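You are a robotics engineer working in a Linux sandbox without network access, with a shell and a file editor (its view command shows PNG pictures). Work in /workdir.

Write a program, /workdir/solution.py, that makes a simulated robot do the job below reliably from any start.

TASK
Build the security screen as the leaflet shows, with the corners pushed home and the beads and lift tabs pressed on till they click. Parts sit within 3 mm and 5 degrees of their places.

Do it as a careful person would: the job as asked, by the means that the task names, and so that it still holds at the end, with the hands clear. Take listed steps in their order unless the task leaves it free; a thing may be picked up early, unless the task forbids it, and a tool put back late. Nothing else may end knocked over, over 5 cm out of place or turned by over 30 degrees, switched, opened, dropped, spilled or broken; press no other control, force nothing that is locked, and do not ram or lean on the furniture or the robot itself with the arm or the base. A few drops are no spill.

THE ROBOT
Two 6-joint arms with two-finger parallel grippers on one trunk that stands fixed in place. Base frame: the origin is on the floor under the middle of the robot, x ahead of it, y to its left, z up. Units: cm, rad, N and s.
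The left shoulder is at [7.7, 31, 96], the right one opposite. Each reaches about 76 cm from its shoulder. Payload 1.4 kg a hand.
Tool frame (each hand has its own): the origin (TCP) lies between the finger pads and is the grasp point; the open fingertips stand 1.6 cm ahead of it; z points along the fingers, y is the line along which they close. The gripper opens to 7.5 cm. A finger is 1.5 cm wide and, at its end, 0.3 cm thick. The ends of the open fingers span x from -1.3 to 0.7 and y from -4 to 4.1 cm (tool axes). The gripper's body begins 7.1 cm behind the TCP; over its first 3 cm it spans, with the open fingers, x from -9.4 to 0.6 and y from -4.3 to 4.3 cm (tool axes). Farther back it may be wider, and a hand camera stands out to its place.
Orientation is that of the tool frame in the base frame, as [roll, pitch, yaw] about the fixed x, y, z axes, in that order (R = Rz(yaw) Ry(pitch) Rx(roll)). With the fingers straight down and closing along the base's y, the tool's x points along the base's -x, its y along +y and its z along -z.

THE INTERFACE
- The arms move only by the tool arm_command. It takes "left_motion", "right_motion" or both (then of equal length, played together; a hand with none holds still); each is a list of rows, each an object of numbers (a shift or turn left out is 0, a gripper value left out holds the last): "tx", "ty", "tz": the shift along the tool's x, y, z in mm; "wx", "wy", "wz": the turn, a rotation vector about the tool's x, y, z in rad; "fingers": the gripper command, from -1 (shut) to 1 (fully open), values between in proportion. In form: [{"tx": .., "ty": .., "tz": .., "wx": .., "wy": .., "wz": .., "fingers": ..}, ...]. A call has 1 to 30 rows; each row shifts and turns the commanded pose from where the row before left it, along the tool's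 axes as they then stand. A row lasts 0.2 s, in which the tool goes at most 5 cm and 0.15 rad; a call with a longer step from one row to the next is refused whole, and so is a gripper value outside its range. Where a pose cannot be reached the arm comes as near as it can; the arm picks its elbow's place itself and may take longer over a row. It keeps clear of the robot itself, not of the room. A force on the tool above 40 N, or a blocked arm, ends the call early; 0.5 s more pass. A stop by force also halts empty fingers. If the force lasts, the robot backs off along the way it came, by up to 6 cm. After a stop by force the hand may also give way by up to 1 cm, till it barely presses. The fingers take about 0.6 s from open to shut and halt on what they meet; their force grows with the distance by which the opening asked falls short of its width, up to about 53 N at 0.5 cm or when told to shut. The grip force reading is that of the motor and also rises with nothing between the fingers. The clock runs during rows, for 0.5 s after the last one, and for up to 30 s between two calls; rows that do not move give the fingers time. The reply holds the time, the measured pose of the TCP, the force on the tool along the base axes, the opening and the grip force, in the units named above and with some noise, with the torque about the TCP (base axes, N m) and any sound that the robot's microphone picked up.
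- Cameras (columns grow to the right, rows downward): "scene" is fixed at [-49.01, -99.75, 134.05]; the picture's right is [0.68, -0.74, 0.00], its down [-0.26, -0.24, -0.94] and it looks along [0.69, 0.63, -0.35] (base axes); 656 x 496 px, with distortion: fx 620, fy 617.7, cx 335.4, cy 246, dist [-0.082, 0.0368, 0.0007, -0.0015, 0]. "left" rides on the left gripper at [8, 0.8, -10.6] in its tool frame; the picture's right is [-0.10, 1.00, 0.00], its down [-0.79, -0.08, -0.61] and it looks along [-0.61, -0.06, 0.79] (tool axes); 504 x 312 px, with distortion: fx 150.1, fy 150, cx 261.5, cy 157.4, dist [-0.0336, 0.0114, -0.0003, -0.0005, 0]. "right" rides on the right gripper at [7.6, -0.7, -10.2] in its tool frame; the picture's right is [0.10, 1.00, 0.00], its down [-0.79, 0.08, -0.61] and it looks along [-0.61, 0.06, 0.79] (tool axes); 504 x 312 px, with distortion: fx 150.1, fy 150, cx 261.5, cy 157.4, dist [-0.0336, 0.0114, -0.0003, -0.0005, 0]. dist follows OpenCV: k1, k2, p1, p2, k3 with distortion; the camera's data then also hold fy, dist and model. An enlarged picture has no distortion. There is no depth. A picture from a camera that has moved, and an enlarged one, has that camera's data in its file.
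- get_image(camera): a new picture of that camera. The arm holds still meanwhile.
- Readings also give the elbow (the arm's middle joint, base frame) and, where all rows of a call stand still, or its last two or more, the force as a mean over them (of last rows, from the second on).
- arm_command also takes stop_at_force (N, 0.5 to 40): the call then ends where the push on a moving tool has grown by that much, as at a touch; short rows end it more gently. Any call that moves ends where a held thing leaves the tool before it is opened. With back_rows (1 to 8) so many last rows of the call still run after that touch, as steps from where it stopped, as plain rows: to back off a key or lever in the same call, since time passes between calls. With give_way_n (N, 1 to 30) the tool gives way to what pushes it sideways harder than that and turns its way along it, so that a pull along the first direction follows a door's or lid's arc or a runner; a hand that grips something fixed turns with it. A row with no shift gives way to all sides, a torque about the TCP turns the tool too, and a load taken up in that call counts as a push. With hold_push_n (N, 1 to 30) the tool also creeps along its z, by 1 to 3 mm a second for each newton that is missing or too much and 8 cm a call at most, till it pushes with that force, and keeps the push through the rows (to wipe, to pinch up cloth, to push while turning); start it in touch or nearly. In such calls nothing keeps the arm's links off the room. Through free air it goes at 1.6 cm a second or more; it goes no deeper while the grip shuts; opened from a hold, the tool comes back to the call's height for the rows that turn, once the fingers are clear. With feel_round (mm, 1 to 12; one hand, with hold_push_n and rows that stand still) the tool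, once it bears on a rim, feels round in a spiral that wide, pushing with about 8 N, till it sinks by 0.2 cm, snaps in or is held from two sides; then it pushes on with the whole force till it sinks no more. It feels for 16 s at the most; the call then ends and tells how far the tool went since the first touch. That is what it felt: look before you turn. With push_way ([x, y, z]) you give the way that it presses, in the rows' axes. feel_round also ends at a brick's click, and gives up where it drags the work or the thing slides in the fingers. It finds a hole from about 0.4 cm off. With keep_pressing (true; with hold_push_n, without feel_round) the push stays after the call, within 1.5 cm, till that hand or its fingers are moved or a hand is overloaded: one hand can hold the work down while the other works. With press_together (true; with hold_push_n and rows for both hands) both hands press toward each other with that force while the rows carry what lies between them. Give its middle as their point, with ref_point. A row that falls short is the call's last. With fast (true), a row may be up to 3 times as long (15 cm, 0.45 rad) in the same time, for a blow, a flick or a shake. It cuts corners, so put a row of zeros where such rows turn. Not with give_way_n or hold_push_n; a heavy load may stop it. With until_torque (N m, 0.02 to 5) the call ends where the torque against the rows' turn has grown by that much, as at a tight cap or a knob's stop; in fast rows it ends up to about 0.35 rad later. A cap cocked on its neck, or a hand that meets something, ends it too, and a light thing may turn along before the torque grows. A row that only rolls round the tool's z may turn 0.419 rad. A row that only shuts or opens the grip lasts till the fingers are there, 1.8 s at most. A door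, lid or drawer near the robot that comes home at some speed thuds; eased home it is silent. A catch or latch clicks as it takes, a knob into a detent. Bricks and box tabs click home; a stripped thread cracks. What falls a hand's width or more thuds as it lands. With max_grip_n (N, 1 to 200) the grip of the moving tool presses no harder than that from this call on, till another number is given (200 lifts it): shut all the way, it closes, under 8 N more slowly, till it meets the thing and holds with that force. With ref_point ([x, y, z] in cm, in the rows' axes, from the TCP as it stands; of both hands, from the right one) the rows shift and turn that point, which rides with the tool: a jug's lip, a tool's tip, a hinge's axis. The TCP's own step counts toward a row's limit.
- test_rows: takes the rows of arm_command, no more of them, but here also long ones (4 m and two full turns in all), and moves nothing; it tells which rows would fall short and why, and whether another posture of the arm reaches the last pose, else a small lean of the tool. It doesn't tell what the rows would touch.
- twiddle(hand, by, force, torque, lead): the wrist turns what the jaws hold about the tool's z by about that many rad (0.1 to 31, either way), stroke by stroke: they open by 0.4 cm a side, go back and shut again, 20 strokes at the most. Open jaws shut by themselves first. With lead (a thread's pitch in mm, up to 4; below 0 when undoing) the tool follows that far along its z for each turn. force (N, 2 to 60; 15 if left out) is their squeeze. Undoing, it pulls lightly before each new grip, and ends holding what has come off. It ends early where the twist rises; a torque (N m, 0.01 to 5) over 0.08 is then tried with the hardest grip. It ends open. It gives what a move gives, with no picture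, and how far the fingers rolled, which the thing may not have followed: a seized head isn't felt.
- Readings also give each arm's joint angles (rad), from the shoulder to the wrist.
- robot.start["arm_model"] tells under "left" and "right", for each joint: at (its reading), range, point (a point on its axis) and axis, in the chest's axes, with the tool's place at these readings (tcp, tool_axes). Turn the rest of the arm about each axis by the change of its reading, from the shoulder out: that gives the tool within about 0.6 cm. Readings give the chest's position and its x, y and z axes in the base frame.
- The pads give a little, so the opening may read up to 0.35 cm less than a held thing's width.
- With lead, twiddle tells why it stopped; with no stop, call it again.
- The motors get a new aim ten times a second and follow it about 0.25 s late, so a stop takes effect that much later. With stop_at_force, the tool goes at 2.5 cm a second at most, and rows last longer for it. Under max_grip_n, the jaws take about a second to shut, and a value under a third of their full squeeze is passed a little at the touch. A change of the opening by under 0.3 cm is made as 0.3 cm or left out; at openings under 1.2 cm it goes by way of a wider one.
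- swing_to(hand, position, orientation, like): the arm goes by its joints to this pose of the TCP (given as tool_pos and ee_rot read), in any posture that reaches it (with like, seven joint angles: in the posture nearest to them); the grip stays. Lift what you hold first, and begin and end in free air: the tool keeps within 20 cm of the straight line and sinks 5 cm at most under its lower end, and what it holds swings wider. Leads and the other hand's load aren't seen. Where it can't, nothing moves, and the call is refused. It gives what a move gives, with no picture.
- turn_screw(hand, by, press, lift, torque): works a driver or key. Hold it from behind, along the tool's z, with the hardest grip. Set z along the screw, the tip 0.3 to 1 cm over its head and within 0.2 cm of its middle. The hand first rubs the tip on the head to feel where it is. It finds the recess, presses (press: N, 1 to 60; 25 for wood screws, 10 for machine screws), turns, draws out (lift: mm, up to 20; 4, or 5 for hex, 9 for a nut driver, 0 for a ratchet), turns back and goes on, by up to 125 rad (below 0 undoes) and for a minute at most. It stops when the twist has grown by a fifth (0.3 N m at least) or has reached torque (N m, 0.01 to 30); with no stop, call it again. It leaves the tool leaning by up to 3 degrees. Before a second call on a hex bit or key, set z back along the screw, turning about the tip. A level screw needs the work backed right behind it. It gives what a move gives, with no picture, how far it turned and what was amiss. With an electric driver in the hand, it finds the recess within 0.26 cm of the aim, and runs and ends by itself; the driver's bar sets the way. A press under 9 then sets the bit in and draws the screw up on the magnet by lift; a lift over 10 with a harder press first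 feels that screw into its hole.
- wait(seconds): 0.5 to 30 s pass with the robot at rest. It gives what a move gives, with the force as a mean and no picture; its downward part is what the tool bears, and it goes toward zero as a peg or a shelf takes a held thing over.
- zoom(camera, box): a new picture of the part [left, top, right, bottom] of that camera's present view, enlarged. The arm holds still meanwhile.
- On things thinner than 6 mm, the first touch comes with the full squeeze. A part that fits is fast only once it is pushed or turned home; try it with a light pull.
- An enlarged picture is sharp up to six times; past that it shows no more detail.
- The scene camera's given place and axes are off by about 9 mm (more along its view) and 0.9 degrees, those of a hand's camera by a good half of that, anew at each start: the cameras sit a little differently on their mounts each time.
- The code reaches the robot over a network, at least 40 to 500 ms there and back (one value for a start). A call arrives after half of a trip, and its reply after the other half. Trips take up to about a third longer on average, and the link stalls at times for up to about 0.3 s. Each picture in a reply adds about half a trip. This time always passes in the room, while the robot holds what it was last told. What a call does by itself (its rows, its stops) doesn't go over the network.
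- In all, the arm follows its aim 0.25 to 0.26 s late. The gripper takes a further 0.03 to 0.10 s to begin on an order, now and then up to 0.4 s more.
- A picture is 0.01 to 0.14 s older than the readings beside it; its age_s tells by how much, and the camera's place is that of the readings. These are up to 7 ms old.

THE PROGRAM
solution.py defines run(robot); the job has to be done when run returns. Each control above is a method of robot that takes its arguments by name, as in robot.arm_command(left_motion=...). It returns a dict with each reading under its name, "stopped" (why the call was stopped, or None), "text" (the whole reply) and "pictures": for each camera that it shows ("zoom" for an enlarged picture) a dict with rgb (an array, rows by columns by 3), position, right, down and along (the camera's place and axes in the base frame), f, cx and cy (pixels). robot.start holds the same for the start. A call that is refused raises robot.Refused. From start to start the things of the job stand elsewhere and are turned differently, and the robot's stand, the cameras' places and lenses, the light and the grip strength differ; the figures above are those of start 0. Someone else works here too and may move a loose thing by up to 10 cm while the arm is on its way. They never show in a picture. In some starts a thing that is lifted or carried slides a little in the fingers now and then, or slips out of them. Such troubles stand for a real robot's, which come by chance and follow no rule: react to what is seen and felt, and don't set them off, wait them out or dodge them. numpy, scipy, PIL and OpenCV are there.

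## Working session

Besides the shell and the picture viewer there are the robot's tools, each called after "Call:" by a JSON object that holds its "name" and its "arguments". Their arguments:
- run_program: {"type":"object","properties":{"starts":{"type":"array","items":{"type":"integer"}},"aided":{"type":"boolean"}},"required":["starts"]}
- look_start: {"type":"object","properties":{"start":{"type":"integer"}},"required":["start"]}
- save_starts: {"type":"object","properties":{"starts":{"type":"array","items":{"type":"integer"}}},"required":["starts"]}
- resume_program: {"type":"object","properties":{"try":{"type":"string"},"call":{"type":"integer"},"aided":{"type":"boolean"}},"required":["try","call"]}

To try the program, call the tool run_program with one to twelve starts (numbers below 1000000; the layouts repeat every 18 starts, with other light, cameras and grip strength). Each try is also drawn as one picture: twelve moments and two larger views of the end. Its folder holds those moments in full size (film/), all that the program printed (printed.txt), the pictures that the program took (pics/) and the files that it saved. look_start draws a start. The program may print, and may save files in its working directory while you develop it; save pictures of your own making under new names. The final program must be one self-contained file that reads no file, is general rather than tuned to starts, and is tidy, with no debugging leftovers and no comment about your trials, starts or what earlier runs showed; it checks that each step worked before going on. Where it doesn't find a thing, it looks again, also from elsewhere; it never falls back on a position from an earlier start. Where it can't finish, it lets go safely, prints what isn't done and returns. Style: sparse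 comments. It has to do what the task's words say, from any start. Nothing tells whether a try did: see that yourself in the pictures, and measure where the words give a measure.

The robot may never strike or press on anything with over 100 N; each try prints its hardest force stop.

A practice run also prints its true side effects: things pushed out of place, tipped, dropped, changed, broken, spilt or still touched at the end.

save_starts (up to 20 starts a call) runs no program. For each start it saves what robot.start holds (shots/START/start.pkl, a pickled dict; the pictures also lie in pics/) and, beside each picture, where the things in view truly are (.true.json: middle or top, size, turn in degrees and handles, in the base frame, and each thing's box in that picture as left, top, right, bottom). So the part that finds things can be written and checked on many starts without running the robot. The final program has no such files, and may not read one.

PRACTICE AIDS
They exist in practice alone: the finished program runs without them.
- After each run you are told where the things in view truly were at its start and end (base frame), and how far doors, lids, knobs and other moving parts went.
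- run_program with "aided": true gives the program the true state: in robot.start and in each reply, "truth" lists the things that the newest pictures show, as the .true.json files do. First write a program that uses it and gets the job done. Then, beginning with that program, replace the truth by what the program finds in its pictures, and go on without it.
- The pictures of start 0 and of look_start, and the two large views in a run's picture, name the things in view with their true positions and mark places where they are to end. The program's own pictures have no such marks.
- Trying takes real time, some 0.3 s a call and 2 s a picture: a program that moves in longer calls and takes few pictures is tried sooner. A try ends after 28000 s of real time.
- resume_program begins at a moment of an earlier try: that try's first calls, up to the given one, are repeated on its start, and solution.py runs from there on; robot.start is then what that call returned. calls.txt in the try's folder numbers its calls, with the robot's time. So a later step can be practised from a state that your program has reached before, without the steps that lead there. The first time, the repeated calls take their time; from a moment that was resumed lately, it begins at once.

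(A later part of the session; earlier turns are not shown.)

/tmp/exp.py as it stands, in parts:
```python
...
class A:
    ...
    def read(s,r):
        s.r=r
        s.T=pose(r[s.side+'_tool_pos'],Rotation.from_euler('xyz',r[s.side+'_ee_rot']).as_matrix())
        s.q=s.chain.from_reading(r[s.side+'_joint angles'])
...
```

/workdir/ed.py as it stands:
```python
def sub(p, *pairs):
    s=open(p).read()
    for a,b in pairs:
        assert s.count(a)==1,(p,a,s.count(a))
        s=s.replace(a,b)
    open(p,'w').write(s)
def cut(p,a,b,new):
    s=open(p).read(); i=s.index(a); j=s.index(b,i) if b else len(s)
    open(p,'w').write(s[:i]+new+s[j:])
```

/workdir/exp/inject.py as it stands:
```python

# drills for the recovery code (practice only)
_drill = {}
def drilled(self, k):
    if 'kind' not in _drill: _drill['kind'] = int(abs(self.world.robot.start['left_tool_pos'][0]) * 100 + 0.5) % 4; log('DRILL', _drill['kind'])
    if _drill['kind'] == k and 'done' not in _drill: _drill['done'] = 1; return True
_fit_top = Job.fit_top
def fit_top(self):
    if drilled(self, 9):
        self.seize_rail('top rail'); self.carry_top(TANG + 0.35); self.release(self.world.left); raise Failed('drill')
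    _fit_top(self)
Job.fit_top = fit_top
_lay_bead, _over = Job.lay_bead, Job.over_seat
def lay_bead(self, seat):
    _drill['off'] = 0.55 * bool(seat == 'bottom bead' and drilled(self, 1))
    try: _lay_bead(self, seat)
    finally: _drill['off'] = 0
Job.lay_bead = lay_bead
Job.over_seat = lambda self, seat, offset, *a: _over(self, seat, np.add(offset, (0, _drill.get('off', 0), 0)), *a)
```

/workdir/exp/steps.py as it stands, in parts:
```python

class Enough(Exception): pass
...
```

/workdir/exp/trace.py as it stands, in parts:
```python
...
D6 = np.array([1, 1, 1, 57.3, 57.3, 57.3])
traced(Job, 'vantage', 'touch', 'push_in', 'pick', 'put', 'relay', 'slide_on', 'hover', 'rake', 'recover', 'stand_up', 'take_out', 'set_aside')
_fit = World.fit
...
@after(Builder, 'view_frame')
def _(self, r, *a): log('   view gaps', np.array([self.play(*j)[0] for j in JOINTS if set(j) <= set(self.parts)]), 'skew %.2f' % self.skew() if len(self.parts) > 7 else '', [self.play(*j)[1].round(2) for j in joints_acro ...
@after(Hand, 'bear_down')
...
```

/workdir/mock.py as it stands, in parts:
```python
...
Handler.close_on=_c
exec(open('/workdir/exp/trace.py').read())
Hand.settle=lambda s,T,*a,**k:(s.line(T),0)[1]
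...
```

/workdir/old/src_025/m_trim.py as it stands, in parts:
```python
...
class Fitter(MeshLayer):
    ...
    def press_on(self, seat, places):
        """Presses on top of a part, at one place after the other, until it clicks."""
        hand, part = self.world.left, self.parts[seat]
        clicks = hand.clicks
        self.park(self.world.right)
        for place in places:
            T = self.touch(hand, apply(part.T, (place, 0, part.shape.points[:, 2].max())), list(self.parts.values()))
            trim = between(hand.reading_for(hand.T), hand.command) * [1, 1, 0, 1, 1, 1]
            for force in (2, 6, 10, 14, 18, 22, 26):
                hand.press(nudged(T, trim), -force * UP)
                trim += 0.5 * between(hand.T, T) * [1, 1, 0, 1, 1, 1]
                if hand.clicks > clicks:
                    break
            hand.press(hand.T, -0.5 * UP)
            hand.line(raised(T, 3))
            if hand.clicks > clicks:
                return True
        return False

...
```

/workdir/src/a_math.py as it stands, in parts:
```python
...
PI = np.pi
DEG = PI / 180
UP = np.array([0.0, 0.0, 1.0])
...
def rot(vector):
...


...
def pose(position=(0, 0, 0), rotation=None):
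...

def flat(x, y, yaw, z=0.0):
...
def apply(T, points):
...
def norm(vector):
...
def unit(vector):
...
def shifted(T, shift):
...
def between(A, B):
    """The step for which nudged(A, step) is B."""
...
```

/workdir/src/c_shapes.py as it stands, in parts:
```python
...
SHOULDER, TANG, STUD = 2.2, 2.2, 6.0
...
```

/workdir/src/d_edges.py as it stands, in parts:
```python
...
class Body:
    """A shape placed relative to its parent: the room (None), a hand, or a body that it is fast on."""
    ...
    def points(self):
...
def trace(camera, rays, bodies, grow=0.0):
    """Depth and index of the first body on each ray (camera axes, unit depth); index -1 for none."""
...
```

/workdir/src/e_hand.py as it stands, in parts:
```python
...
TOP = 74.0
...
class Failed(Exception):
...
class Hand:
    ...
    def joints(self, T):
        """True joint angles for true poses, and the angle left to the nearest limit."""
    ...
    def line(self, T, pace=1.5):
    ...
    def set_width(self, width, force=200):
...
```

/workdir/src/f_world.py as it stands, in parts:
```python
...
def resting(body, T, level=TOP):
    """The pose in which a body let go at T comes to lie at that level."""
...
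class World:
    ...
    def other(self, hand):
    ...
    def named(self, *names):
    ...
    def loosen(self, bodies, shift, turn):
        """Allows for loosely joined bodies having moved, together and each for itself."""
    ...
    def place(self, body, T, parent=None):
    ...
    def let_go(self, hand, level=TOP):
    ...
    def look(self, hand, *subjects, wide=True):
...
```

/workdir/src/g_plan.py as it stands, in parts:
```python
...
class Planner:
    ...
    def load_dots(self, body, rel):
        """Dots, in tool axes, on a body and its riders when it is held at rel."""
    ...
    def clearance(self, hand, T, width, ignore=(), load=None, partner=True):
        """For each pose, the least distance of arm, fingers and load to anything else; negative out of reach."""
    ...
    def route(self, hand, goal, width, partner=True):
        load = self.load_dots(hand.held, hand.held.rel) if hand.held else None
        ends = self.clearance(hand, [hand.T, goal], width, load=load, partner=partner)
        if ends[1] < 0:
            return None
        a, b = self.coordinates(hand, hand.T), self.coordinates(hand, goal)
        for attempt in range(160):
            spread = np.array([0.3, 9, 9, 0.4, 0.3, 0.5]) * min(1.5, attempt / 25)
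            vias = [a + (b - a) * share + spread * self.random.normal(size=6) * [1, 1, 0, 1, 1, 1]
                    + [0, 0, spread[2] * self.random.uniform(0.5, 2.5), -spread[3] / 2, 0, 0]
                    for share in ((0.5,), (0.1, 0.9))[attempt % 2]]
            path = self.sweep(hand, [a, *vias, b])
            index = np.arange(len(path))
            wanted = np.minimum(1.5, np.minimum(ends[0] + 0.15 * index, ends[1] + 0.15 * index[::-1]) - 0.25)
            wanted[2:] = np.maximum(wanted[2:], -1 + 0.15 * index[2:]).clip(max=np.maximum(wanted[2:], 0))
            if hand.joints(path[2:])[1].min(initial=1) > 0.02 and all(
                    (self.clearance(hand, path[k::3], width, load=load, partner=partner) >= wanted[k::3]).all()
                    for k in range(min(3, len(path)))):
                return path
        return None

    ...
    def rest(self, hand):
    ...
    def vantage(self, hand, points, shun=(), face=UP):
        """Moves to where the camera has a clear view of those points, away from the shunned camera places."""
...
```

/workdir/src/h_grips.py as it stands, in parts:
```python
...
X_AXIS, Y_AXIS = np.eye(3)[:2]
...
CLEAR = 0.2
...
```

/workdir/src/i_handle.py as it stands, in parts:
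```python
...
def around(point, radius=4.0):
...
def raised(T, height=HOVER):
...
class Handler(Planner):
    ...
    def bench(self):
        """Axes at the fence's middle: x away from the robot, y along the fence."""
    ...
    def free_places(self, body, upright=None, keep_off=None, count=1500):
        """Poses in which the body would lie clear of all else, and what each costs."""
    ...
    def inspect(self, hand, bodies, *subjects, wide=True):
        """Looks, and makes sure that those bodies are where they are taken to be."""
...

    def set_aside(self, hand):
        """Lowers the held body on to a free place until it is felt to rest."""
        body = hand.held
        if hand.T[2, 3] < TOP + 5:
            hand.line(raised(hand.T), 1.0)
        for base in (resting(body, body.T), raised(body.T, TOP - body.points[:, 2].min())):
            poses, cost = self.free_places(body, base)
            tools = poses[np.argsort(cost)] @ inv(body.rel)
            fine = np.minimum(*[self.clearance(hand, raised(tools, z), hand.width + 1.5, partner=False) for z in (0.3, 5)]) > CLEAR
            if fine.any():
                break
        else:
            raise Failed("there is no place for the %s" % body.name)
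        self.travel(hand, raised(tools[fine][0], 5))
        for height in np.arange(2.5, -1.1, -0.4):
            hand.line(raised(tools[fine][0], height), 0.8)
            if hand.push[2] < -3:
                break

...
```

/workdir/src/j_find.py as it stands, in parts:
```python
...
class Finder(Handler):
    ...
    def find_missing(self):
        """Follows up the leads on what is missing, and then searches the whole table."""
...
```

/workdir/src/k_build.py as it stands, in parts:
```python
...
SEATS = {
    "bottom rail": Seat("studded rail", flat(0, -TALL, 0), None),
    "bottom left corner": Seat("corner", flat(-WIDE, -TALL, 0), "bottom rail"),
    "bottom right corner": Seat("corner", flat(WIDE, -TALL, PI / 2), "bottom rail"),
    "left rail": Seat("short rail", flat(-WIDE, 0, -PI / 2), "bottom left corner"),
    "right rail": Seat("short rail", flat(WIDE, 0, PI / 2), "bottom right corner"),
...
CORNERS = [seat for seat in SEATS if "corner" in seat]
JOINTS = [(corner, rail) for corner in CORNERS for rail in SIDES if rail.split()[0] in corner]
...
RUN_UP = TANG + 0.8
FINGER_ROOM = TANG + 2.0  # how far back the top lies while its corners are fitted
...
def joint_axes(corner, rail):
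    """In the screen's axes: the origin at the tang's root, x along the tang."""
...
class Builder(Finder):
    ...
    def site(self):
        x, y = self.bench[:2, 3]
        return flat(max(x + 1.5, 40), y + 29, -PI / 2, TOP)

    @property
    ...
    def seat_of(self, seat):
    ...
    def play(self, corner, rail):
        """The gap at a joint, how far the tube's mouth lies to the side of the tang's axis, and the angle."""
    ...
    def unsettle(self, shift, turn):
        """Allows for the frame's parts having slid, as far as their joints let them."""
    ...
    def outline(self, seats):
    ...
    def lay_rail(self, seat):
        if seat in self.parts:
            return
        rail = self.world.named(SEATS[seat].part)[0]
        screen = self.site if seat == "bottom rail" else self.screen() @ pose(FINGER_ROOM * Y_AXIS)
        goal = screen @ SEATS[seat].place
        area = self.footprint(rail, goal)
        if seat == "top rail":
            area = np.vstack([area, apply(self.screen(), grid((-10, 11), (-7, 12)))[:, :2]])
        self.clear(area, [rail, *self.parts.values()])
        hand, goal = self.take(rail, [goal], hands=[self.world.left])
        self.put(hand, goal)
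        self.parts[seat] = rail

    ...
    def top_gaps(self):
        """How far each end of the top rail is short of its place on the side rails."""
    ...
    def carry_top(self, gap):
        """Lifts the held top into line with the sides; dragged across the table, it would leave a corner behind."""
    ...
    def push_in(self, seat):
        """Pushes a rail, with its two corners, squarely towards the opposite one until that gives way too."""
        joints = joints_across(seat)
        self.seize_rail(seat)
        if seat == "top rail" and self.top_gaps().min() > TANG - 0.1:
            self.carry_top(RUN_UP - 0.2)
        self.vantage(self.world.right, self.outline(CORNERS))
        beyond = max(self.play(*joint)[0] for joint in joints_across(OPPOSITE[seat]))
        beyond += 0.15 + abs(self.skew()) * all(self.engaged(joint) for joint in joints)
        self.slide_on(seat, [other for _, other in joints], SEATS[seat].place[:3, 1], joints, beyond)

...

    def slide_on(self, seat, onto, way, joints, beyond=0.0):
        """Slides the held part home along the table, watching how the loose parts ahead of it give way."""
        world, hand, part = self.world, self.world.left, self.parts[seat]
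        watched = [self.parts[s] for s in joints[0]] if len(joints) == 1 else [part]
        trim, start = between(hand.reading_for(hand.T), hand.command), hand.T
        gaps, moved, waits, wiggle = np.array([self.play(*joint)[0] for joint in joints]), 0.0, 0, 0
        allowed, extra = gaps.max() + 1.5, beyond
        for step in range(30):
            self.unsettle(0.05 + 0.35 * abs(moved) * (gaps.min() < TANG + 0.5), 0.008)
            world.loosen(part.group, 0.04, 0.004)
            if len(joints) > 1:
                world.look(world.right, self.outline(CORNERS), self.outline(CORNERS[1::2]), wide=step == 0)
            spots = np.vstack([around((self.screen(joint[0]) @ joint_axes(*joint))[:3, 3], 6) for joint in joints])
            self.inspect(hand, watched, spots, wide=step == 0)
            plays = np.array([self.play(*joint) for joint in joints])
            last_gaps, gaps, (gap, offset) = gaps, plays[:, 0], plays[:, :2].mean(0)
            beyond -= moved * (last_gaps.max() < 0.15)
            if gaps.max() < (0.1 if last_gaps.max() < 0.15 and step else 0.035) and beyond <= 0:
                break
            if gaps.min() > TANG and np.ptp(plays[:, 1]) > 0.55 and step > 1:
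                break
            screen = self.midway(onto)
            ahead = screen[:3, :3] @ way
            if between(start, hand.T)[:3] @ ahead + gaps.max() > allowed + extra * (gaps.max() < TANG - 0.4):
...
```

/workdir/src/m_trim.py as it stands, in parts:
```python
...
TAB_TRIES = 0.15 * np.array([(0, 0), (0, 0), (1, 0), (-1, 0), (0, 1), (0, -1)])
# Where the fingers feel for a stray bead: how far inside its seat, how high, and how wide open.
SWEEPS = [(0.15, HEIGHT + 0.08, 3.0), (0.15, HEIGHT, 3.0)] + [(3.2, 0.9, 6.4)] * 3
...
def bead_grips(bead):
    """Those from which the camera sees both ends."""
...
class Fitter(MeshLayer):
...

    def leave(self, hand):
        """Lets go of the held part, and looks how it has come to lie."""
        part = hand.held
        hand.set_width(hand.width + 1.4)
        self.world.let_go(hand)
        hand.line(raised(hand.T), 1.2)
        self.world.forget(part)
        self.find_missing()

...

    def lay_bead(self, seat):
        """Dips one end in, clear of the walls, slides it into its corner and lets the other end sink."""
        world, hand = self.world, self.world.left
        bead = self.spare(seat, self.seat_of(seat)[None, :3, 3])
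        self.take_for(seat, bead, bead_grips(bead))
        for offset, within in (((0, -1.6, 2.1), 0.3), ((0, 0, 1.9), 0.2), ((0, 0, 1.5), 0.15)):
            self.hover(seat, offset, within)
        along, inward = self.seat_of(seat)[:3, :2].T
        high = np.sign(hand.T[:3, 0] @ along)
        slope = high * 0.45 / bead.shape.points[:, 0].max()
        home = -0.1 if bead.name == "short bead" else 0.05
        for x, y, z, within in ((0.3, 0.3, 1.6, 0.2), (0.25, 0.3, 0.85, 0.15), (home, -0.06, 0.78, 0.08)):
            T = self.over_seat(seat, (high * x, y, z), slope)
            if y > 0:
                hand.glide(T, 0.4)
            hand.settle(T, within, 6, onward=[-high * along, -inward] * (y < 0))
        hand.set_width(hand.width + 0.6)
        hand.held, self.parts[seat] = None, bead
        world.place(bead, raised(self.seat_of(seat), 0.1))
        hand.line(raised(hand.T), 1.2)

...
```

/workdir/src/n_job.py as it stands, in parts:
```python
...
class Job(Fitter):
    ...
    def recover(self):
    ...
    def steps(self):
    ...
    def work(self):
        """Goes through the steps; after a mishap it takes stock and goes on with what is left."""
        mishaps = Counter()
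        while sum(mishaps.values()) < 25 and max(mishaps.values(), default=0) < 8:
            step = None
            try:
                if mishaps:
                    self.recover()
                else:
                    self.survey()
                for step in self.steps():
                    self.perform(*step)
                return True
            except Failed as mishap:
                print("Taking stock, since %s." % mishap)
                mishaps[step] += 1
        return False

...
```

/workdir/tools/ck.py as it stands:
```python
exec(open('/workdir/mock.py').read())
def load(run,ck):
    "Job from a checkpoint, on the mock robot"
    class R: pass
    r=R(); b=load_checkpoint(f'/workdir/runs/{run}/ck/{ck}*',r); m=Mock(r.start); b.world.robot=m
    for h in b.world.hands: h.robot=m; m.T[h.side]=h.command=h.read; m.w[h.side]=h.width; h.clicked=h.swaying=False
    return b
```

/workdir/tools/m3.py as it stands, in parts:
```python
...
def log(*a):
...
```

View /workdir/v/m.png

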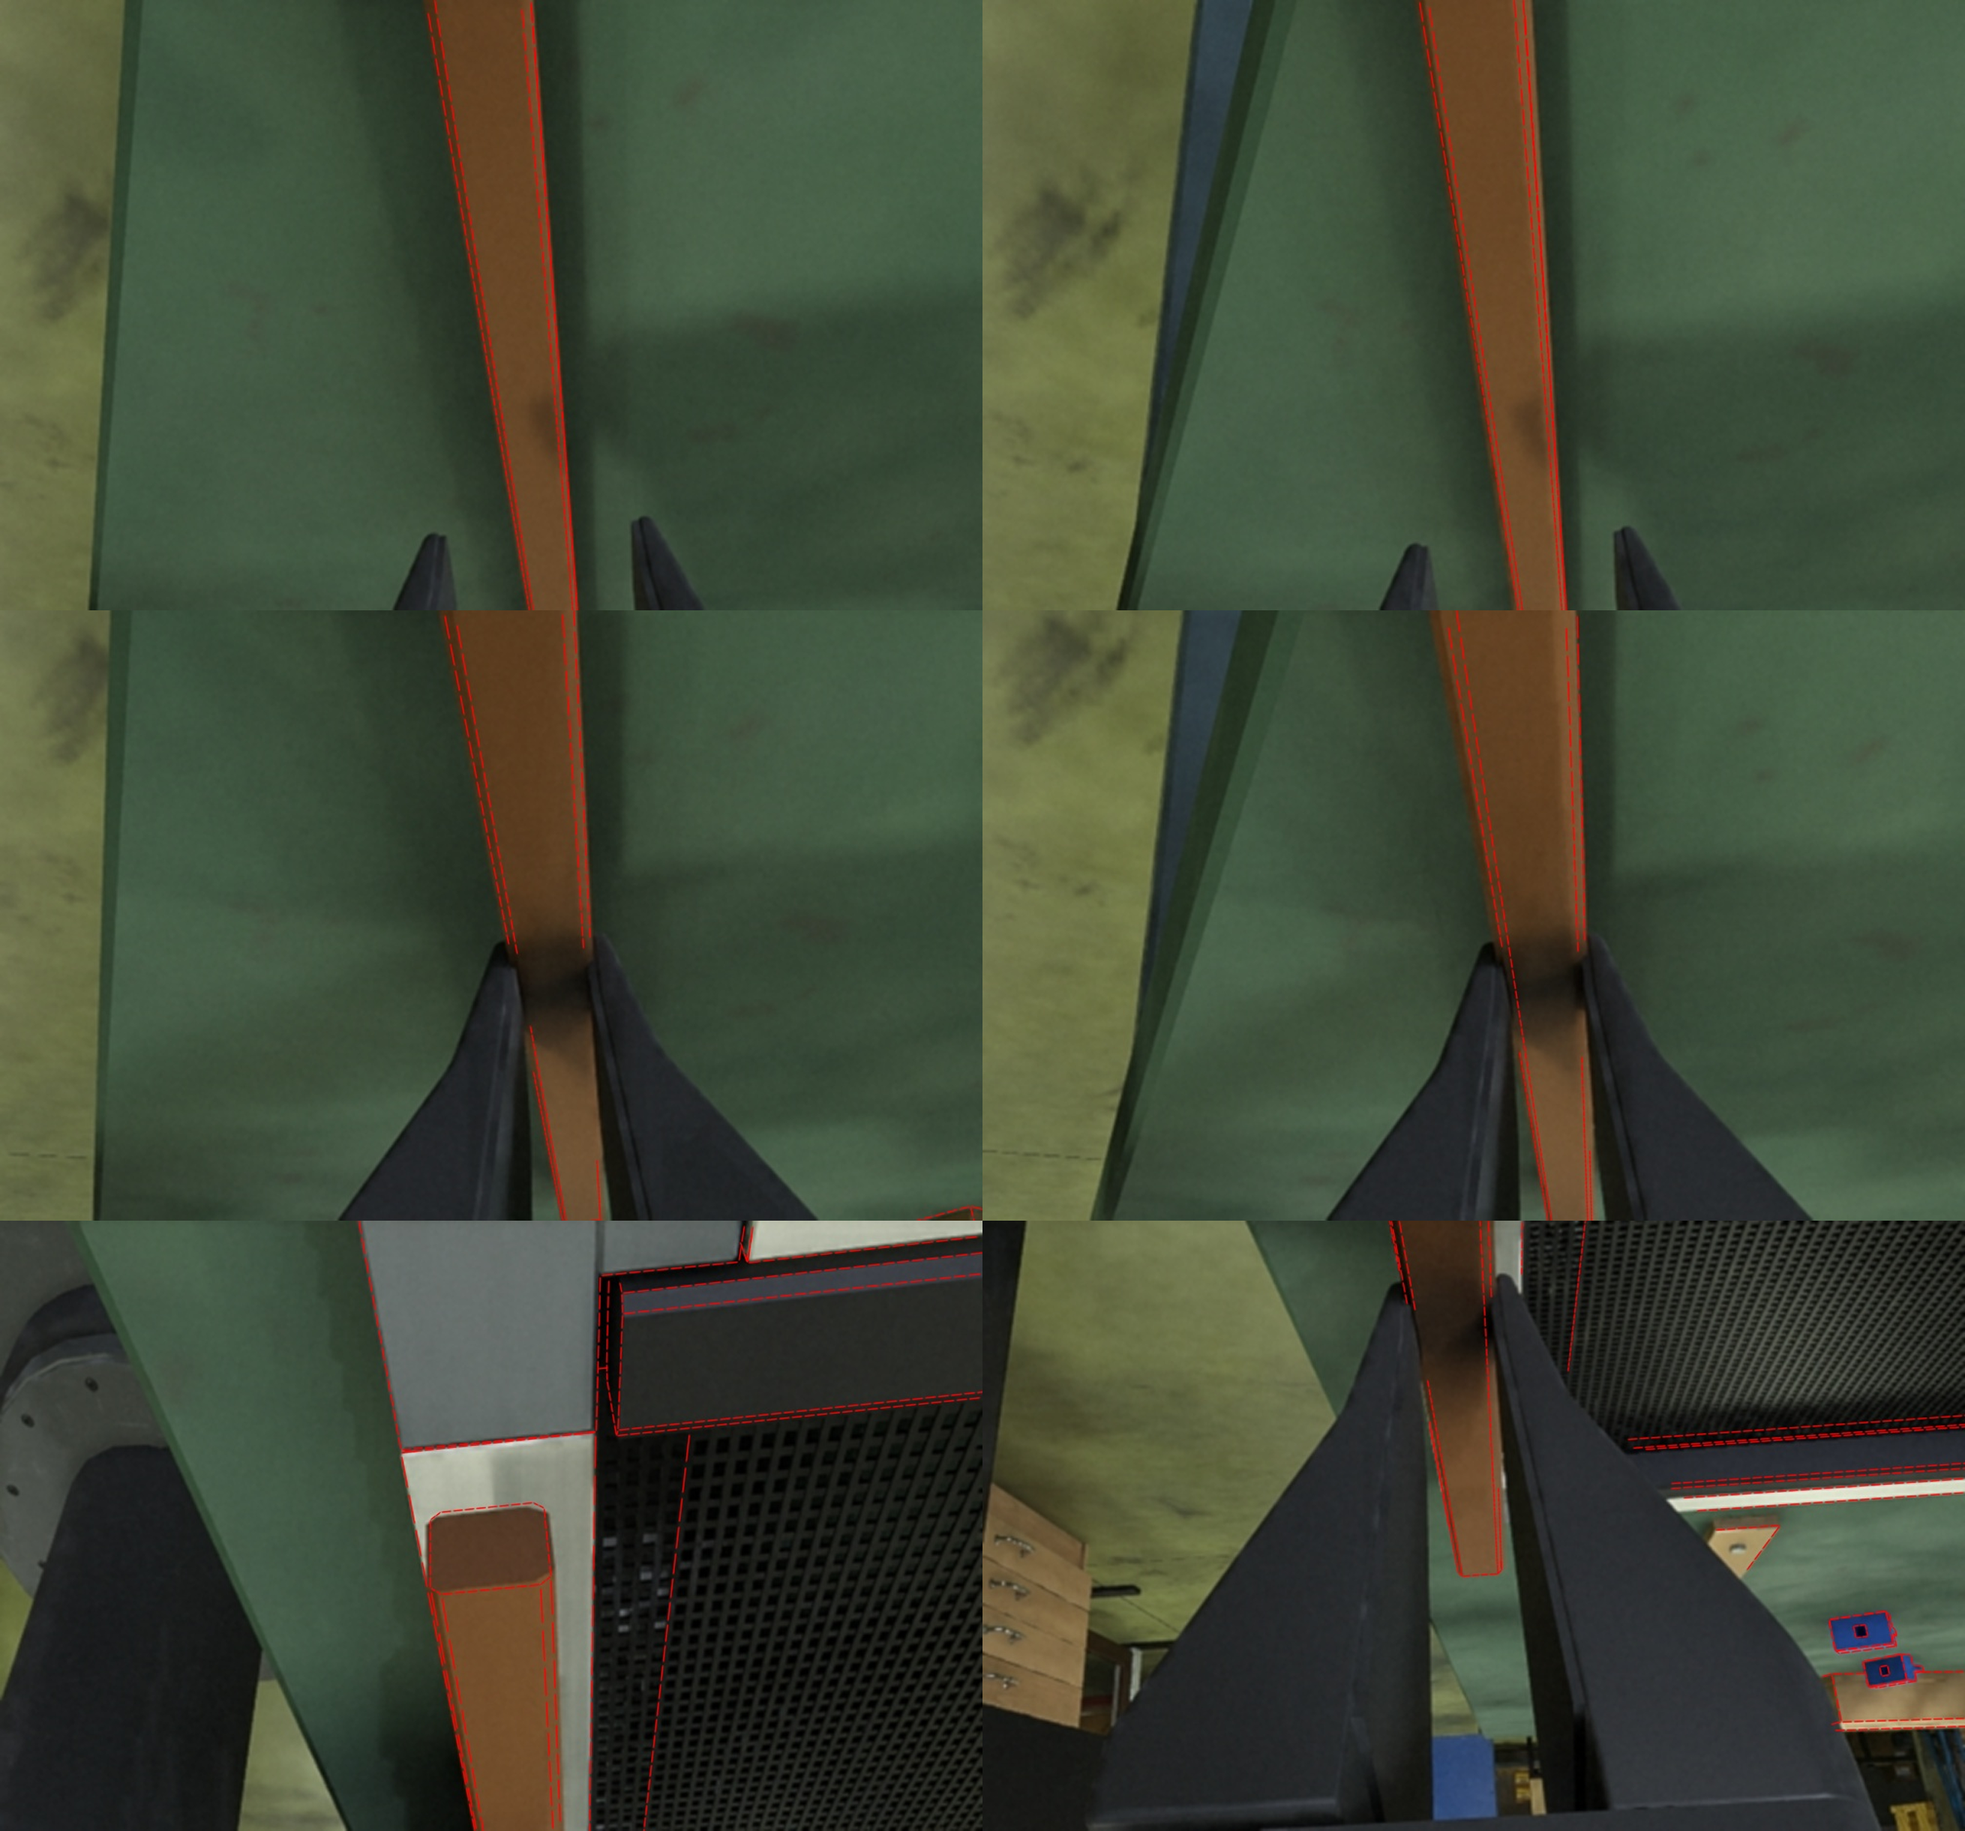

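```bash
cd /workdir && cat > /tmp/e.py <<'E'
exec(open('ed.py').read())
sub('src/k_build.py',
 ('''        x, y = self.bench[:2, 3]
        return flat(max(x + 1.5, 40), y + 29, -PI / 2, TOP)
''', '''        """Left of the fence; the farther left that is, the more it is turned to suit the right arm."""
        x, y = self.bench[:2, 3]
        far = np.clip(y - 2, 0, 12)
        return flat(max(x - 7.4, 31.1 + 0.1 * far), y + 29, 1.1 * DEG * far - PI / 2, TOP) @ pose(8.9 * Y_AXIS)
'''),
 ('''        if seat in self.parts:
            return
        rail = self.world.named(SEATS[seat].part)[0]
        screen = self.site if seat == "bottom rail" else self.screen() @ pose(FINGER_ROOM * Y_AXIS)
        goal = screen @ SEATS[seat].place
''', '''        rail, joints = self.world.named(SEATS[seat].part)[0], [joint for joint in JOINTS if seat in joint]
        screen = self.site if seat == "bottom rail" else self.screen() @ pose(FINGER_ROOM * Y_AXIS)
        goal = screen @ SEATS[seat].place
        if any(map(self.engaged, joints)) or seat in self.parts and norm(between(goal, rail.T) * [1, 1, 1, 0, 0, 20]) < 3:
            return
        for stale in set(sum(joints, ())):
            self.parts.pop(stale, None)
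'''),
 ('''        if seat == "top rail" and self.top_gaps().min() > TANG - 0.1:
            self.carry_top(RUN_UP - 0.2)
        self.vantage(self.world.right, self.outline(CORNERS))
''', '''        apart = seat == "top rail" and self.top_gaps().min() > TANG - 0.1
        if apart:
            self.carry_top(RUN_UP - 0.2)
        self.vantage(self.world.right, self.outline(CORNERS))
        for _ in range(2 * apart):
            if abs(self.watch_joints(joints, [self.parts[seat]], 0.15, True)[:, 1].mean()) < 0.13:
                break
            self.carry_top(RUN_UP - 0.2)
'''),
 ('''    def slide_on(self''', '''    def watch_joints(self, joints, watched, shift, wide):
        world = self.world
        self.unsettle(shift, 0.008)
        world.loosen(world.left.held.group, 0.04, 0.004)
        if len(joints) > 1:
            world.look(world.right, self.outline(CORNERS), self.outline(CORNERS[1::2]), wide=wide)
        spots = np.vstack([around((self.screen(joint[0]) @ joint_axes(*joint))[:3, 3], 6) for joint in joints])
        self.inspect(world.left, watched, spots, wide=wide)
        return np.array([self.play(*joint) for joint in joints])

    def slide_on(self'''),
 ('world, hand, part = self.world, self.world.left, self.parts[seat]\n        watched', 'hand, part = self.world.left, self.parts[seat]\n        watched'))
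cut('src/k_build.py', '            self.unsettle(0.05 + 0.35 * abs(moved)', '            last_gaps, gaps,',
'''            plays = self.watch_joints(joints, watched, 0.05 + 0.35 * abs(moved) * (gaps.min() < TANG + 0.5), step == 0)
''')
sub('src/i_handle.py',
 ('''    def set_aside(self, hand):
        """Lowers the held body on to a free place until it is felt to rest."""
''', '''    def set_aside(self, hand, attitudes=()):
        """Lowers the held body on to a free place, in the first attitude that has one, until it is felt to rest."""
'''),
 ('''        for base in (resting(body, body.T), raised(body.T, TOP - body.points[:, 2].min())):
            poses, cost = self.free_places(body, base)
''', '''        for T in attitudes or (resting(body, body.T), body.T):
            poses, cost = self.free_places(body, raised(T, TOP - apply(T, body.shape.points)[:, 2].min()))
'''))
sub('src/m_trim.py',
 ('''    def leave(self, hand):
        """Lets go of the held part, and looks how it has come to lie."""
        part = hand.held
        hand.set_width(hand.width + 1.4)
        self.world.let_go(hand)
''', '''    def leave(self, hand, spare=1.4, back=0.0):
        """Lets go of the held part, and looks how it has come to lie."""
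        part = hand.held
        hand.set_width(hand.width + spare)
        self.world.let_go(hand)
        if back:
            hand.line(shifted(hand.T, 0.2 * UP - back * np.sign(hand.T[2, 1]) * unit(hand.T[:3, 1] * [1, 1, 0])), 0.4)
'''),
 ('''        self.take_for(seat, bead, bead_grips(bead))
''', '''        self.take_for(seat, bead, bead_grips(bead))
        if hand.grip_width > SQUEEZED_BEAD:
            self.roll_over(hand)
            raise Failed("the %s lay on its side" % seat)
'''),
 ('''    def lay_bead(''', '''    def roll_over(self, hand):
        """Sets the held bead down leaning so far that it falls on its next face."""
        level = resting(hand.held, hand.held.T)
        self.set_aside(hand, [level @ pose(rotation=rot(lean * DEG * X_AXIS)) for lean in (58, -58, 54, -54, 50, -50)])
        self.leave(hand, 0.8, 2.0)

    def lay_bead('''),
 ('''# Where the fingers feel''', '''SQUEEZED_BEAD = 1.045  # the opening reads less on an upright bead, and more on one that lies on its side
# Where the fingers feel'''))
sub('src/n_job.py', ('except Failed as mishap:', 'except (Failed, LookupError, ValueError) as mishap:'))
sub('exp/trace.py', ("if len(self.parts) > 7", "if set(CORNERS) <= set(self.parts)"), ("'take_out',", "'take_out', 'roll_over', 'carry_top',"))
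open('exp/inject.py','w').write('''
# drills for the recovery code (practice only)
_drill = {}
_take_for = Job.take_for
def take_for(self, seat, *a):
    _take_for(self, seat, *a)
    if seat == 'top bead' and not _drill and int(abs(self.world.robot.start['left_tool_pos'][0]) * 100 + 0.5) % 3:
        _drill['done'] = 1; log('DRILL'); self.world.left.grip_width += 0.1
Job.take_for = take_for
''')
E
python3 /tmp/e.py && ./build.sh harness.py exp/trace.py exp/inject.py exp/steps.py && cat tools/m3.py | head -40 && cat > /tmp/a.py <<'E'
exec(open('/workdir/tools/ck.py').read())
import glob
for s in (85,86,87,88,91,92):
    f=glob.glob('/workdir/runs/031_start%d/ck/*_s18*'%s)[0]
    b=load('031_start%d'%s,f.split('/')[-1][:-4]); w=b.world
    bead=w.named('black bead')[0]; h=w.left
    w.place(bead,raised(b.seat_of('top bead'),2.4)); res=[]
    for g in bead_grips(Body('black bead',pose(TOP*UP)))[:20:2]:
        row=None
        for lean in (62,-62,58,-58,54,-54,50,-50):
            T=resting(bead,bead.T)@pose(rotation=rot(lean*DEG*X_AXIS))
            poses,cost=b.free_places(bead,raised(T,TOP-apply(T,bead.shape.points)[:,2].min()))
            tools=poses@g.rel
            fine=np.minimum(*[b.clearance(h,raised(tools,z),2.5,[bead],partner=False) for z in (0.3,5)])>CLEAR
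            if fine.any(): row=(lean,int(fine.sum())); break
        res.append((round(np.arcsin(-g.rel[2,0])/DEG),row))
    print(s,res)
E
python3 /tmp/a.py | cut -c1-300
```

```text
"mock of the whole job from 'found' checkpoints: m3.py [-v] RUN..."
exec(open('/workdir/tools/ck.py').read())
V='-v' in sys.argv; _log=log; cnt={}
def log(*a):
    cnt[a[0]]=cnt.get(a[0],0)+1
    if V and not a[0].startswith('  '): _log(*a)
    if 'mesh plan' in a[0]: print(a[1].round(),round(a[3]),a[4],end='; ')
    if 'OUT OF' in a[0]: print('OOR',end=' ')
for run in [a for a in sys.argv[1:] if a!='-v']:
    b=load(run,'*found'); cnt.clear(); Rec.t=0; t0=time.process_time(); print(run,b.bench[:2,3].round(),'' if b.world.named('leaflet') else 'NO LEAFLET',end=' ')
    i=fails=0
    while i<len(b.steps()) and fails<5:
        f,*a=b.steps()[i]
        try: b.find_missing(); f(*a); i+=1
        except Failed as e:
            print('| F',i,e,end=' '); fails+=1
            if V: traceback.print_exc(limit=-5)
            try: b.recover()
            except Failed as e: print('RF',e,end=' ')
    print('=> step',i,'t %.0f cpu %.0f relays %d standups %d'%(Rec.t,time.process_time()-t0,cnt.get('relay',0),cnt.get('stand_up',0)),flush=True)
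85 [(-25, None), (-7, (54, 24)), (7, (54, 25)), (21, (54, 29)), (35, (54, 34)), (-25, None), (-7, (54, 22)), (7, (54, 19)), (21, (54, 24)), (35, (54, 22))]
86 [(-25, None), (-7, (54, 36)), (7, (54, 44)), (21, (54, 54)), (35, (54, 39)), (-25, None), (-7, (54, 38)), (7, (54, 51)), (21, (54, 52)), (35, (54, 51))]
87 [(-25, None), (-7, (54, 43)), (7, (54, 52)), (21, (54, 47)), (35, (54, 50)), (-25, None), (-7, (54, 42)), (7, (54, 48)), (21, (54, 47)), (35, (54, 39))]
88 [(-25, None), (-7, (54, 41)), (7, (54, 35)), (21, (54, 45)), (35, (54, 33)), (-25, None), (-7, (54, 38)), (7, (54, 43)), (21, (54, 38)), (35, (54, 38))]
91 [(-25, None), (-7, (54, 39)), (7, (54, 44)), (21, (54, 39)), (35, (54, 42)), (-25, None), (-7, (54, 40)), (7, (54, 67)), (21, (54, 42)), (35, (54, 46))]
92 [(-25, None), (-7, (54, 20)), (7, (54, 19)), (21, (54, 25)), (35, (54, 29)), (-25, None), (-7, (54, 28)), (7, (54, 26)), (21, (54, 33)), (35, (54, 16))]
```

```bash
cd /workdir && cat > /tmp/e.py <<'E'
exec(open('ed.py').read())
sub('src/m_trim.py', ('(58, -58, 54, -54, 50, -50)', '(56, -56, 54, -54, 50, -50)'), ('self.leave(hand, 0.8, 2.0)', 'self.leave(hand, 0.5, 2.0)'),
 ('0.2 * UP - back *', '-back *'))
E
python3 /tmp/e.py && ./build.sh harness.py exp/trace.py exp/steps.py && grep -n "width" mock.py | head; timeout 560 tools/m3 031_start95 031_start85 031_start93 031_start89 2>&1 | tail -20 | cut -c1-250; cat > /tmp/a.py <<'E'
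exec(open('/workdir/tools/ck.py').read())
import glob
for f in sorted(glob.glob('/workdir/runs/0[23]*/ck/*found*')):
    run=f.split('/')[3]
    try: b=load(run,f.split('/')[-1][:-4])
    except Exception as e: continue
    if b.bench[1,3]>10: print(run,end=' ')
E
python3 /tmp/a.py
```

```text
19:            r.update({k+'_tool_pos':s.T[k][:3,3],k+'_ee_rot':Rotation.from_matrix(s.T[k][:3,:3]).as_euler('xyz'),k+'_joint angles':q,k+'_width':s.w[k]})
40:def _c(self,hand,body,width,*a,**k): self.world.robot.stop=width-0.08; return _close(self,hand,body,width,*a,**k)
031_start85 [35. 7.] | F 3 the short rail RAKE [-7. -1. 40.] 30 cost 5.5; [-1. -1. 32.] 18 cost 3.9; [-1. -1. 32.] 18 cost 3.9; [-1. -1. 32.] 18 cost 0.0; => step 22 t 995 cpu 11 relays 7 standups 2
031_start89 [30. -3.] [-7. -1. 16.] 24 cost 4.9; [-1. -1. 24.] 18 cost 3.4; [-1. -1. 24.] 18 cost 3.4; | F 12 no free way for the right arm [-1. -1. 24.] 18 cost 0.0; | F 17 no free way for the left arm | F 17 no free way for the left arm | F 17 no f
031_start95 [35. 12.] [-7. -1. 40.] 27 cost 5.2; [-4. -1. 32.] 21 cost 4.9; [-7. -1. 40.] 27 cost 0.0; => step 22 t 1061 cpu 10 relays 9 standups 2
031_start93 [35. 7.] [-1. -1. 24.] 18 cost 3.8; [-1. -1. 24.] 18 cost 3.3; [-1. -1. 24.] 15 cost 0.0; => step 22 t 1065 cpu 10 relays 9 standups 3
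025_start41 026_start45 029_start55 029_start59 029_start63 031_start95 
```

```bash
cd /workdir && timeout 280 tools/m3 025_start41 026_start45 029_start55 029_start59 029_start63 2>&1 | cut -c1-200; timeout 280 python3 tools/m3.py -v 031_start89 2>&1 | grep -B6 -A16 "| F 1[27]" | cut -c1-150 | grep -v '^ *[~^]*$' | head -50; cat src/g_plan.py | sed -n '/def route/,/def vantage/p'
```

```text
026_start45 [35. 12.] [-1. -1. 24.] 18 cost 3.3; [-1. -1. 24.] 18 cost 3.3; [-1. -1. 24.] 15 cost 0.0; => step 22 t 1030 cpu 10 relays 7 standups 2
029_start59 [35. 12.] [-7. -1. 40.] 27 cost 5.2; [-4. -1. 32.] 21 cost 4.9; [-7. -1. 40.] 27 cost 0.0; => step 22 t 1079 cpu 11 relays 9 standups 2
025_start41 [35. 12.] [-7. -1. 40.] 27 cost 5.2; [-7. -1. 32.] 24 cost 4.9; [-7. -1. 40.] 27 cost 0.0; => step 22 t 1047 cpu 11 relays 9 standups 2
029_start55 [37. 70.] | F 0 no grip brings the studded rail to its place | F 0 no grip brings the studded rail to its place | F 0 no grip brings the studded rail to its place | F 0 no grip brings the 
029_start63 [35. 12.] [-1. -1. 24.] 18 cost 3.3; [-1. -1. 24.] 18 cost 3.2; [-1. -1. 24.] 15 cost 0.0; => step 22 t 1006 cpu 9 relays 7 standups 2
  File "/workdir/src/l_mesh.py", line 125, in set_edge
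    self.travel(hand, sloping(self.screen("left rail"), slope, 0.6, 6) @ inv(mesh.rel))
  File "/workdir/src/g_plan.py", line 157, in travel
    raise Failed("no free way for the %s arm" % hand.side)
Failed: no free way for the right arm
[-7. -1. 16.] 24 cost 4.9; [-1. -1. 24.] 18 cost 3.4; [-1. -1. 24.] 18 cost 3.4; | F 12 no free way for the right arm [416 460] recover
[420 470] vantage left ..
[-1. -1. 24.] 18 cost 0.0; [434 493] touch left [39.38 38.99 75.4 ]
[446 511] vantage left ..
[448 514] touch left [39.37 35.84 75.2 ]
[460 537] vantage left ..
[462 539] touch left [39.32 25.79 75.7 ] 6.00
[469 548] vantage left ..
[471 550] vantage left ..
[472 551] pick left <short bead [ 48.4 -12.5]> grip(w1.1 c0.6 at [-1.   0.   2.4] tilt 28)
[483 569] hover left bead [0,-1.60,2.10] 0.30
[485 572] hover left bead [0,0,1.90] 0.20
[487 575] hover left bead [0,0,1.50] 0.15
[496 586] touch left [39.37 37.19 75.75]
[506 597] vantage left ..
[508 600] pick left <short bead [ 37.3 -27.3]> grip(w1.1 c1.6 at [-2.7  0.   2.3] tilt 41)
[519 617] hover right bead [0,-1.60,2.10] 0.30
--
  File "/workdir/src/i_handle.py", line 207, in pick
    self.travel(hand, raised(body.T @ grip.rel), grip.opening)
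  File "/workdir/src/g_plan.py", line 157, in travel
    raise Failed("no free way for the %s arm" % hand.side)
Failed: no free way for the left arm
| F 17 no free way for the left arm [563 682] recover
[563 682] vantage left ..
[565 684] vantage left ..
[566 685] pick left <brown bead [21.9 -5.4]> grip(w1.1 c1.6 at [3.4 0.  2.3] tilt 35)
Traceback (most recent call last):
  File "/workdir/src/m_trim.py", line 27, in take_for
    goal = self.take(part, goals, grips, [hand], list(self.parts.values()))[1]
  File "/workdir/src/i_handle.py", line 164, in take
    self.pick(hand, body, grip)
  File "<string>", line 16, in g
  File "/workdir/src/i_handle.py", line 207, in pick
    self.travel(hand, raised(body.T @ grip.rel), grip.opening)
  File "/workdir/src/g_plan.py", line 157, in travel
    raise Failed("no free way for the %s arm" % hand.side)
Failed: no free way for the left arm
| F 17 no free way for the left arm [566 685] recover
[566 685] vantage left ..
[567 686] vantage left ..
[569 688] pick left <brown bead [21.9 -5.4]> grip(w1.1 c1.6 at [3.4 0.  2.3] tilt 35)
Traceback (most recent call last):
  File "/workdir/src/m_trim.py", line 27, in take_for
    goal = self.take(part, goals, grips, [hand], list(self.parts.values()))[1]

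    def travel(self, hand, goal, width=None, alone=False):
        """Moves through free air; the other arm makes way if it has to."""
        self.world.age()
        if hand.out_of_step:
            hand.catch_up()
        widest = max(hand.width, width or 0)
        path = self.route(hand, goal, widest)
        other = self.world.other(hand)
        if path is None and not other.held and not alone:
            self.park(other)
            path = self.route(hand, goal, widest)
        if path is None:
            raise Failed("no free way for the %s arm" % hand.side)
        hand.follow([*path[2:-2:3], goal], 4.8, width)
        hand.catch_up()

    def rest(self, hand):
        heading = 1.15 * hand.out
        return pose(hand.chain.base + rot(heading * UP) @ (24, 0, 5), facing(heading, 0.25))

    def park(self, hand):
        if norm(hand.T[:3, 3] - self.rest(hand)[:3, 3]) > 3:
            self.travel(hand, self.rest(hand), alone=True)

    def vantage(self, hand, points, shun=(), face=UP):
```

```bash
cd /workdir && sed -n '/def clearance/,/def route/p' src/g_plan.py; cat > /tmp/a.py <<'E'
exec(open('/workdir/tools/ck.py').read())
def log(*a): pass
b=load('031_start89','*found')
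_r=Planner.route
def route(self,hand,goal,width,partner=True):
    p=_r(self,hand,goal,width,partner)
    if p is None:
        load = self.load_dots(hand.held, hand.held.rel) if hand.held else None
        print(hand.side,'ends',self.clearance(hand,[hand.T,goal],width,load=load),'nop',self.clearance(hand,[hand.T,goal],width,load=load,partner=False),goal[:3,3],hand.joints(goal), self.world.other(hand).T[:3,3],sys._getframe(2).f_code.co_name)
    return p
Planner.route=route
i=fails=0
while fails<2:
    f,*a=b.steps()[i]
    try: b.find_missing(); f(*a); i+=1
    except Failed as e: print('F',e); fails+=1; b.recover()
E
python3 /tmp/a.py | cut -c1-250
```

```text
    def clearance(self, hand, T, width, ignore=(), load=None, partner=True):
        """For each pose, the least distance of arm, fingers and load to anything else; negative out of reach."""
        T = np.array(T).reshape(-1, 4, 4)
        q, room = hand.joints(T)
        result, fine = np.full(len(T), -9.0), room > 0.02
        if not fine.any():
            return result
        q, T = q[fine], T[fine]
        dots = finger_dots(width) if load is None else np.vstack([finger_dots(width), load])
        arm = arm_balls(hand, q, T)
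        balls = np.concatenate([arm[:, 3:], carry(T, dots)], 1)
        bodies = [b for b in self.world.bodies if b not in ignore and b.parent is not hand]
        bodies += [space for space in UNSEEN if not self.world.named(space.name)]
        height = balls[..., 2] - np.where(balls[..., 3] > 0, balls[..., 3], -0.4) - TOP
        gaps = np.minimum(gap_to(balls, bodies + [ROBOT]), height.min(1))
        theirs = arm[:, :4]
        gaps = np.minimum(gaps, (norm(arm[:, 11:, None, :3] - theirs[:, None, :, :3]) - 8).min((1, 2)))
        other = self.world.other(hand)
        theirs = np.array([(*other.chain.base + (2, 0, 2), 5.5)])
        if partner:
            tips = np.array([(x, s * other.width / 2, z, r) for s in (-1, 1) for x, z, r in ((0, 0, 1.8), (-2, -4, 3.5))])
            theirs = np.vstack([arm_balls(other, other.true_q[None], other.T[None])[0], carry(other.T[None], tips)[0]])
        mine = np.concatenate([arm[:, 3:], carry(T, dots[::5] * [1, 1, 1, 0])], 1).reshape(-1, 4)
        apart = cdist(mine[:, :3], theirs[:, :3]) - mine[:, 3:] - theirs[:, 3]
        gaps = np.minimum(gaps, apart.reshape(len(T), -1).min(1) - 4)
        result[fine] = gaps
        return result

    def coordinates(self, hand, T):
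        """A pose as base yaw, wrist radius, fingertip height, hand pitch, swing and roll."""
        q = hand.chain.inverse(T)[0]
        radius = norm((apply(T, hand.chain.wrist) - hand.chain.base)[:2])
        return np.array([q[0], radius, T[2, 3], q[1:4].sum(), q[4], q[5]])

    def sweep(self, hand, knots):
        pieces = []
        for a, b in zip(knots, knots[1:]):
            count = int(norm((b - a) * [50, 1, 1, 25, 20, 14]) / 1.2) + 1
            pieces.append(np.linspace(a, b, count + 1)[1:])
        u = np.vstack(pieces)
        T = np.tile(np.eye(4), (len(u), 1, 1))
        T[:, :3, :3] = (Rotation.from_euler("ZYX", u[:, [0, 3, 4]]) * Rotation.from_euler("Z", u[:, 5:])).as_matrix()
        wrist = hand.chain.base[:2] + u[:, 1:2] * np.c_[np.cos(u[:, 0]), np.sin(u[:, 0])]
        T[:, :2, 3] = wrist - (T[:, :3, :3] @ hand.chain.wrist)[:, :2]
        T[:, 2, 3] = u[:, 2]
        return T

    def route(self, hand, goal, width, partner=True):
right ends [ 1.21 -2.9 ] nop [1.21 1.19] [38.54 15.59 87.45] (array([ 1.01,  0.72,  2.16, -1.02, -0.11, -1.74]), np.float64(0.3292171418399419)) [42.07 24.55 85.52] set_edge
right ends [1.21 1.19] nop [1.21 1.19] [38.54 15.59 87.45] (array([ 1.01,  0.72,  2.16, -1.02, -0.11, -1.74]), np.float64(0.3292171418399419)) [ 15.8   51.89 101.  ] set_edge
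F no free way for the right arm
left ends [  3.78 -11.34] nop [ 3.78 -0.95] [22.1  -2.07 79.84] (array([-1.01,  0.29,  2.36, -0.02,  0.34,  0.53]), np.float64(0.6954696064305272)) [22.37  1.21 80.11] pick
left ends [ 3.78 -0.95] nop [ 3.78 -0.95] [22.1  -2.07 79.84] (array([-1.01,  0.29,  2.36, -0.02,  0.34,  0.53]), np.float64(0.6954696064305272)) [ 15.71 -51.86 101.05] pick
F no free way for the left arm
```

```bash
cd /workdir && nproc && sed -i "s/'nop',/'w',width,[(x.name,self.clearance(hand,goal,width,[x],partner=False).round(1)) for x in self.world.bodies if self.clearance(hand,goal,width,[x],partner=False)>0][:3],self.clearance(hand,goal,2.5,partner=False),'nop',/" /tmp/a.py && python3 /tmp/a.py | tail -2 | cut -c1-200
```

```text
2
left ends [ 3.78 -0.95] w 7.5 [] [0.61] nop [ 3.78 -0.95] [22.1  -2.07 79.84] (array([-1.01,  0.29,  2.36, -0.02,  0.34,  0.53]), np.float64(0.6954696064305272)) [ 15.71 -51.86 101.05] pick
F no free way for the left arm
```

```bash
cd /workdir && cat > /tmp/e.py <<'E'
exec(open('ed.py').read())
sub('src/g_plan.py', ('''        widest = max(hand.width, width or 0)
''', '''        if width is not None and width < hand.width - 2:
            hand.set_width(width)
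        widest = max(hand.width, width or 0)
'''), ('for attempt in range(160):', 'for attempt in range(400):'))
E
python3 /tmp/e.py && ./build.sh harness.py exp/trace.py exp/inject.py exp/steps.py && cp -r src old/src_032 && (nohup python3 tools/m3.py $(ls runs | grep -E '^03[01]') > /tmp/mass.txt 2>&1 &) ; sleep 45; cut -c1-250 /tmp/mass.txt
```

```text
030_start67 [35.  7.]  | F 3 the short rail could not be gripped where it lay [-7. -1. 40.] 30 cost 5.5; [-1. -1. 32.] 18 cost 3.9; [-1. -1. 32.] 18 cost 3.9; [-1. -1. 32.] 18 cost 0.0; => step 22 t 1022 cpu 8 relays 7 standups 2
030_start68 [40.  2.]  [-1. -1. 24.] 18 cost 3.2; [-1. -1. 24.] 18 cost 3.1; [-1. -1. 24.] 18 cost 0.0; => step 22 t 1036 cpu 8 relays 7 standups 2
030_start69 [35. -3.]  [-1. -1. 16.] 18 cost 3.1; [-1. -1. 24.] 18 cost 3.1; [-1. -1. 16.] 18 cost 0.0; => step 22 t 1054 cpu 9 relays 7 standups 3
030_start70 [40.  2.]  | F 0 the studded rail could not be gripped where it lay | F 4 the short rail could not be gripped where it lay [-1. -1. 24.] 18 cost 3.4; [-1. -1. 24.] 18 cost 3.2; [-1. -1. 24.] 15 cost 0.0; => step 22 t 1088 cpu 10 relays 9 
030_start71 [30. -3.]  [-7. -1. 40.] 33 cost 5.4; [-1. -1. 24.] 18 cost 3.4; [-1. -1. 24.] 18 cost 3.4; [-1. -1. 24.] 18 cost 0.0; => step 22 t 931 cpu 8 relays 3 standups 2
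```

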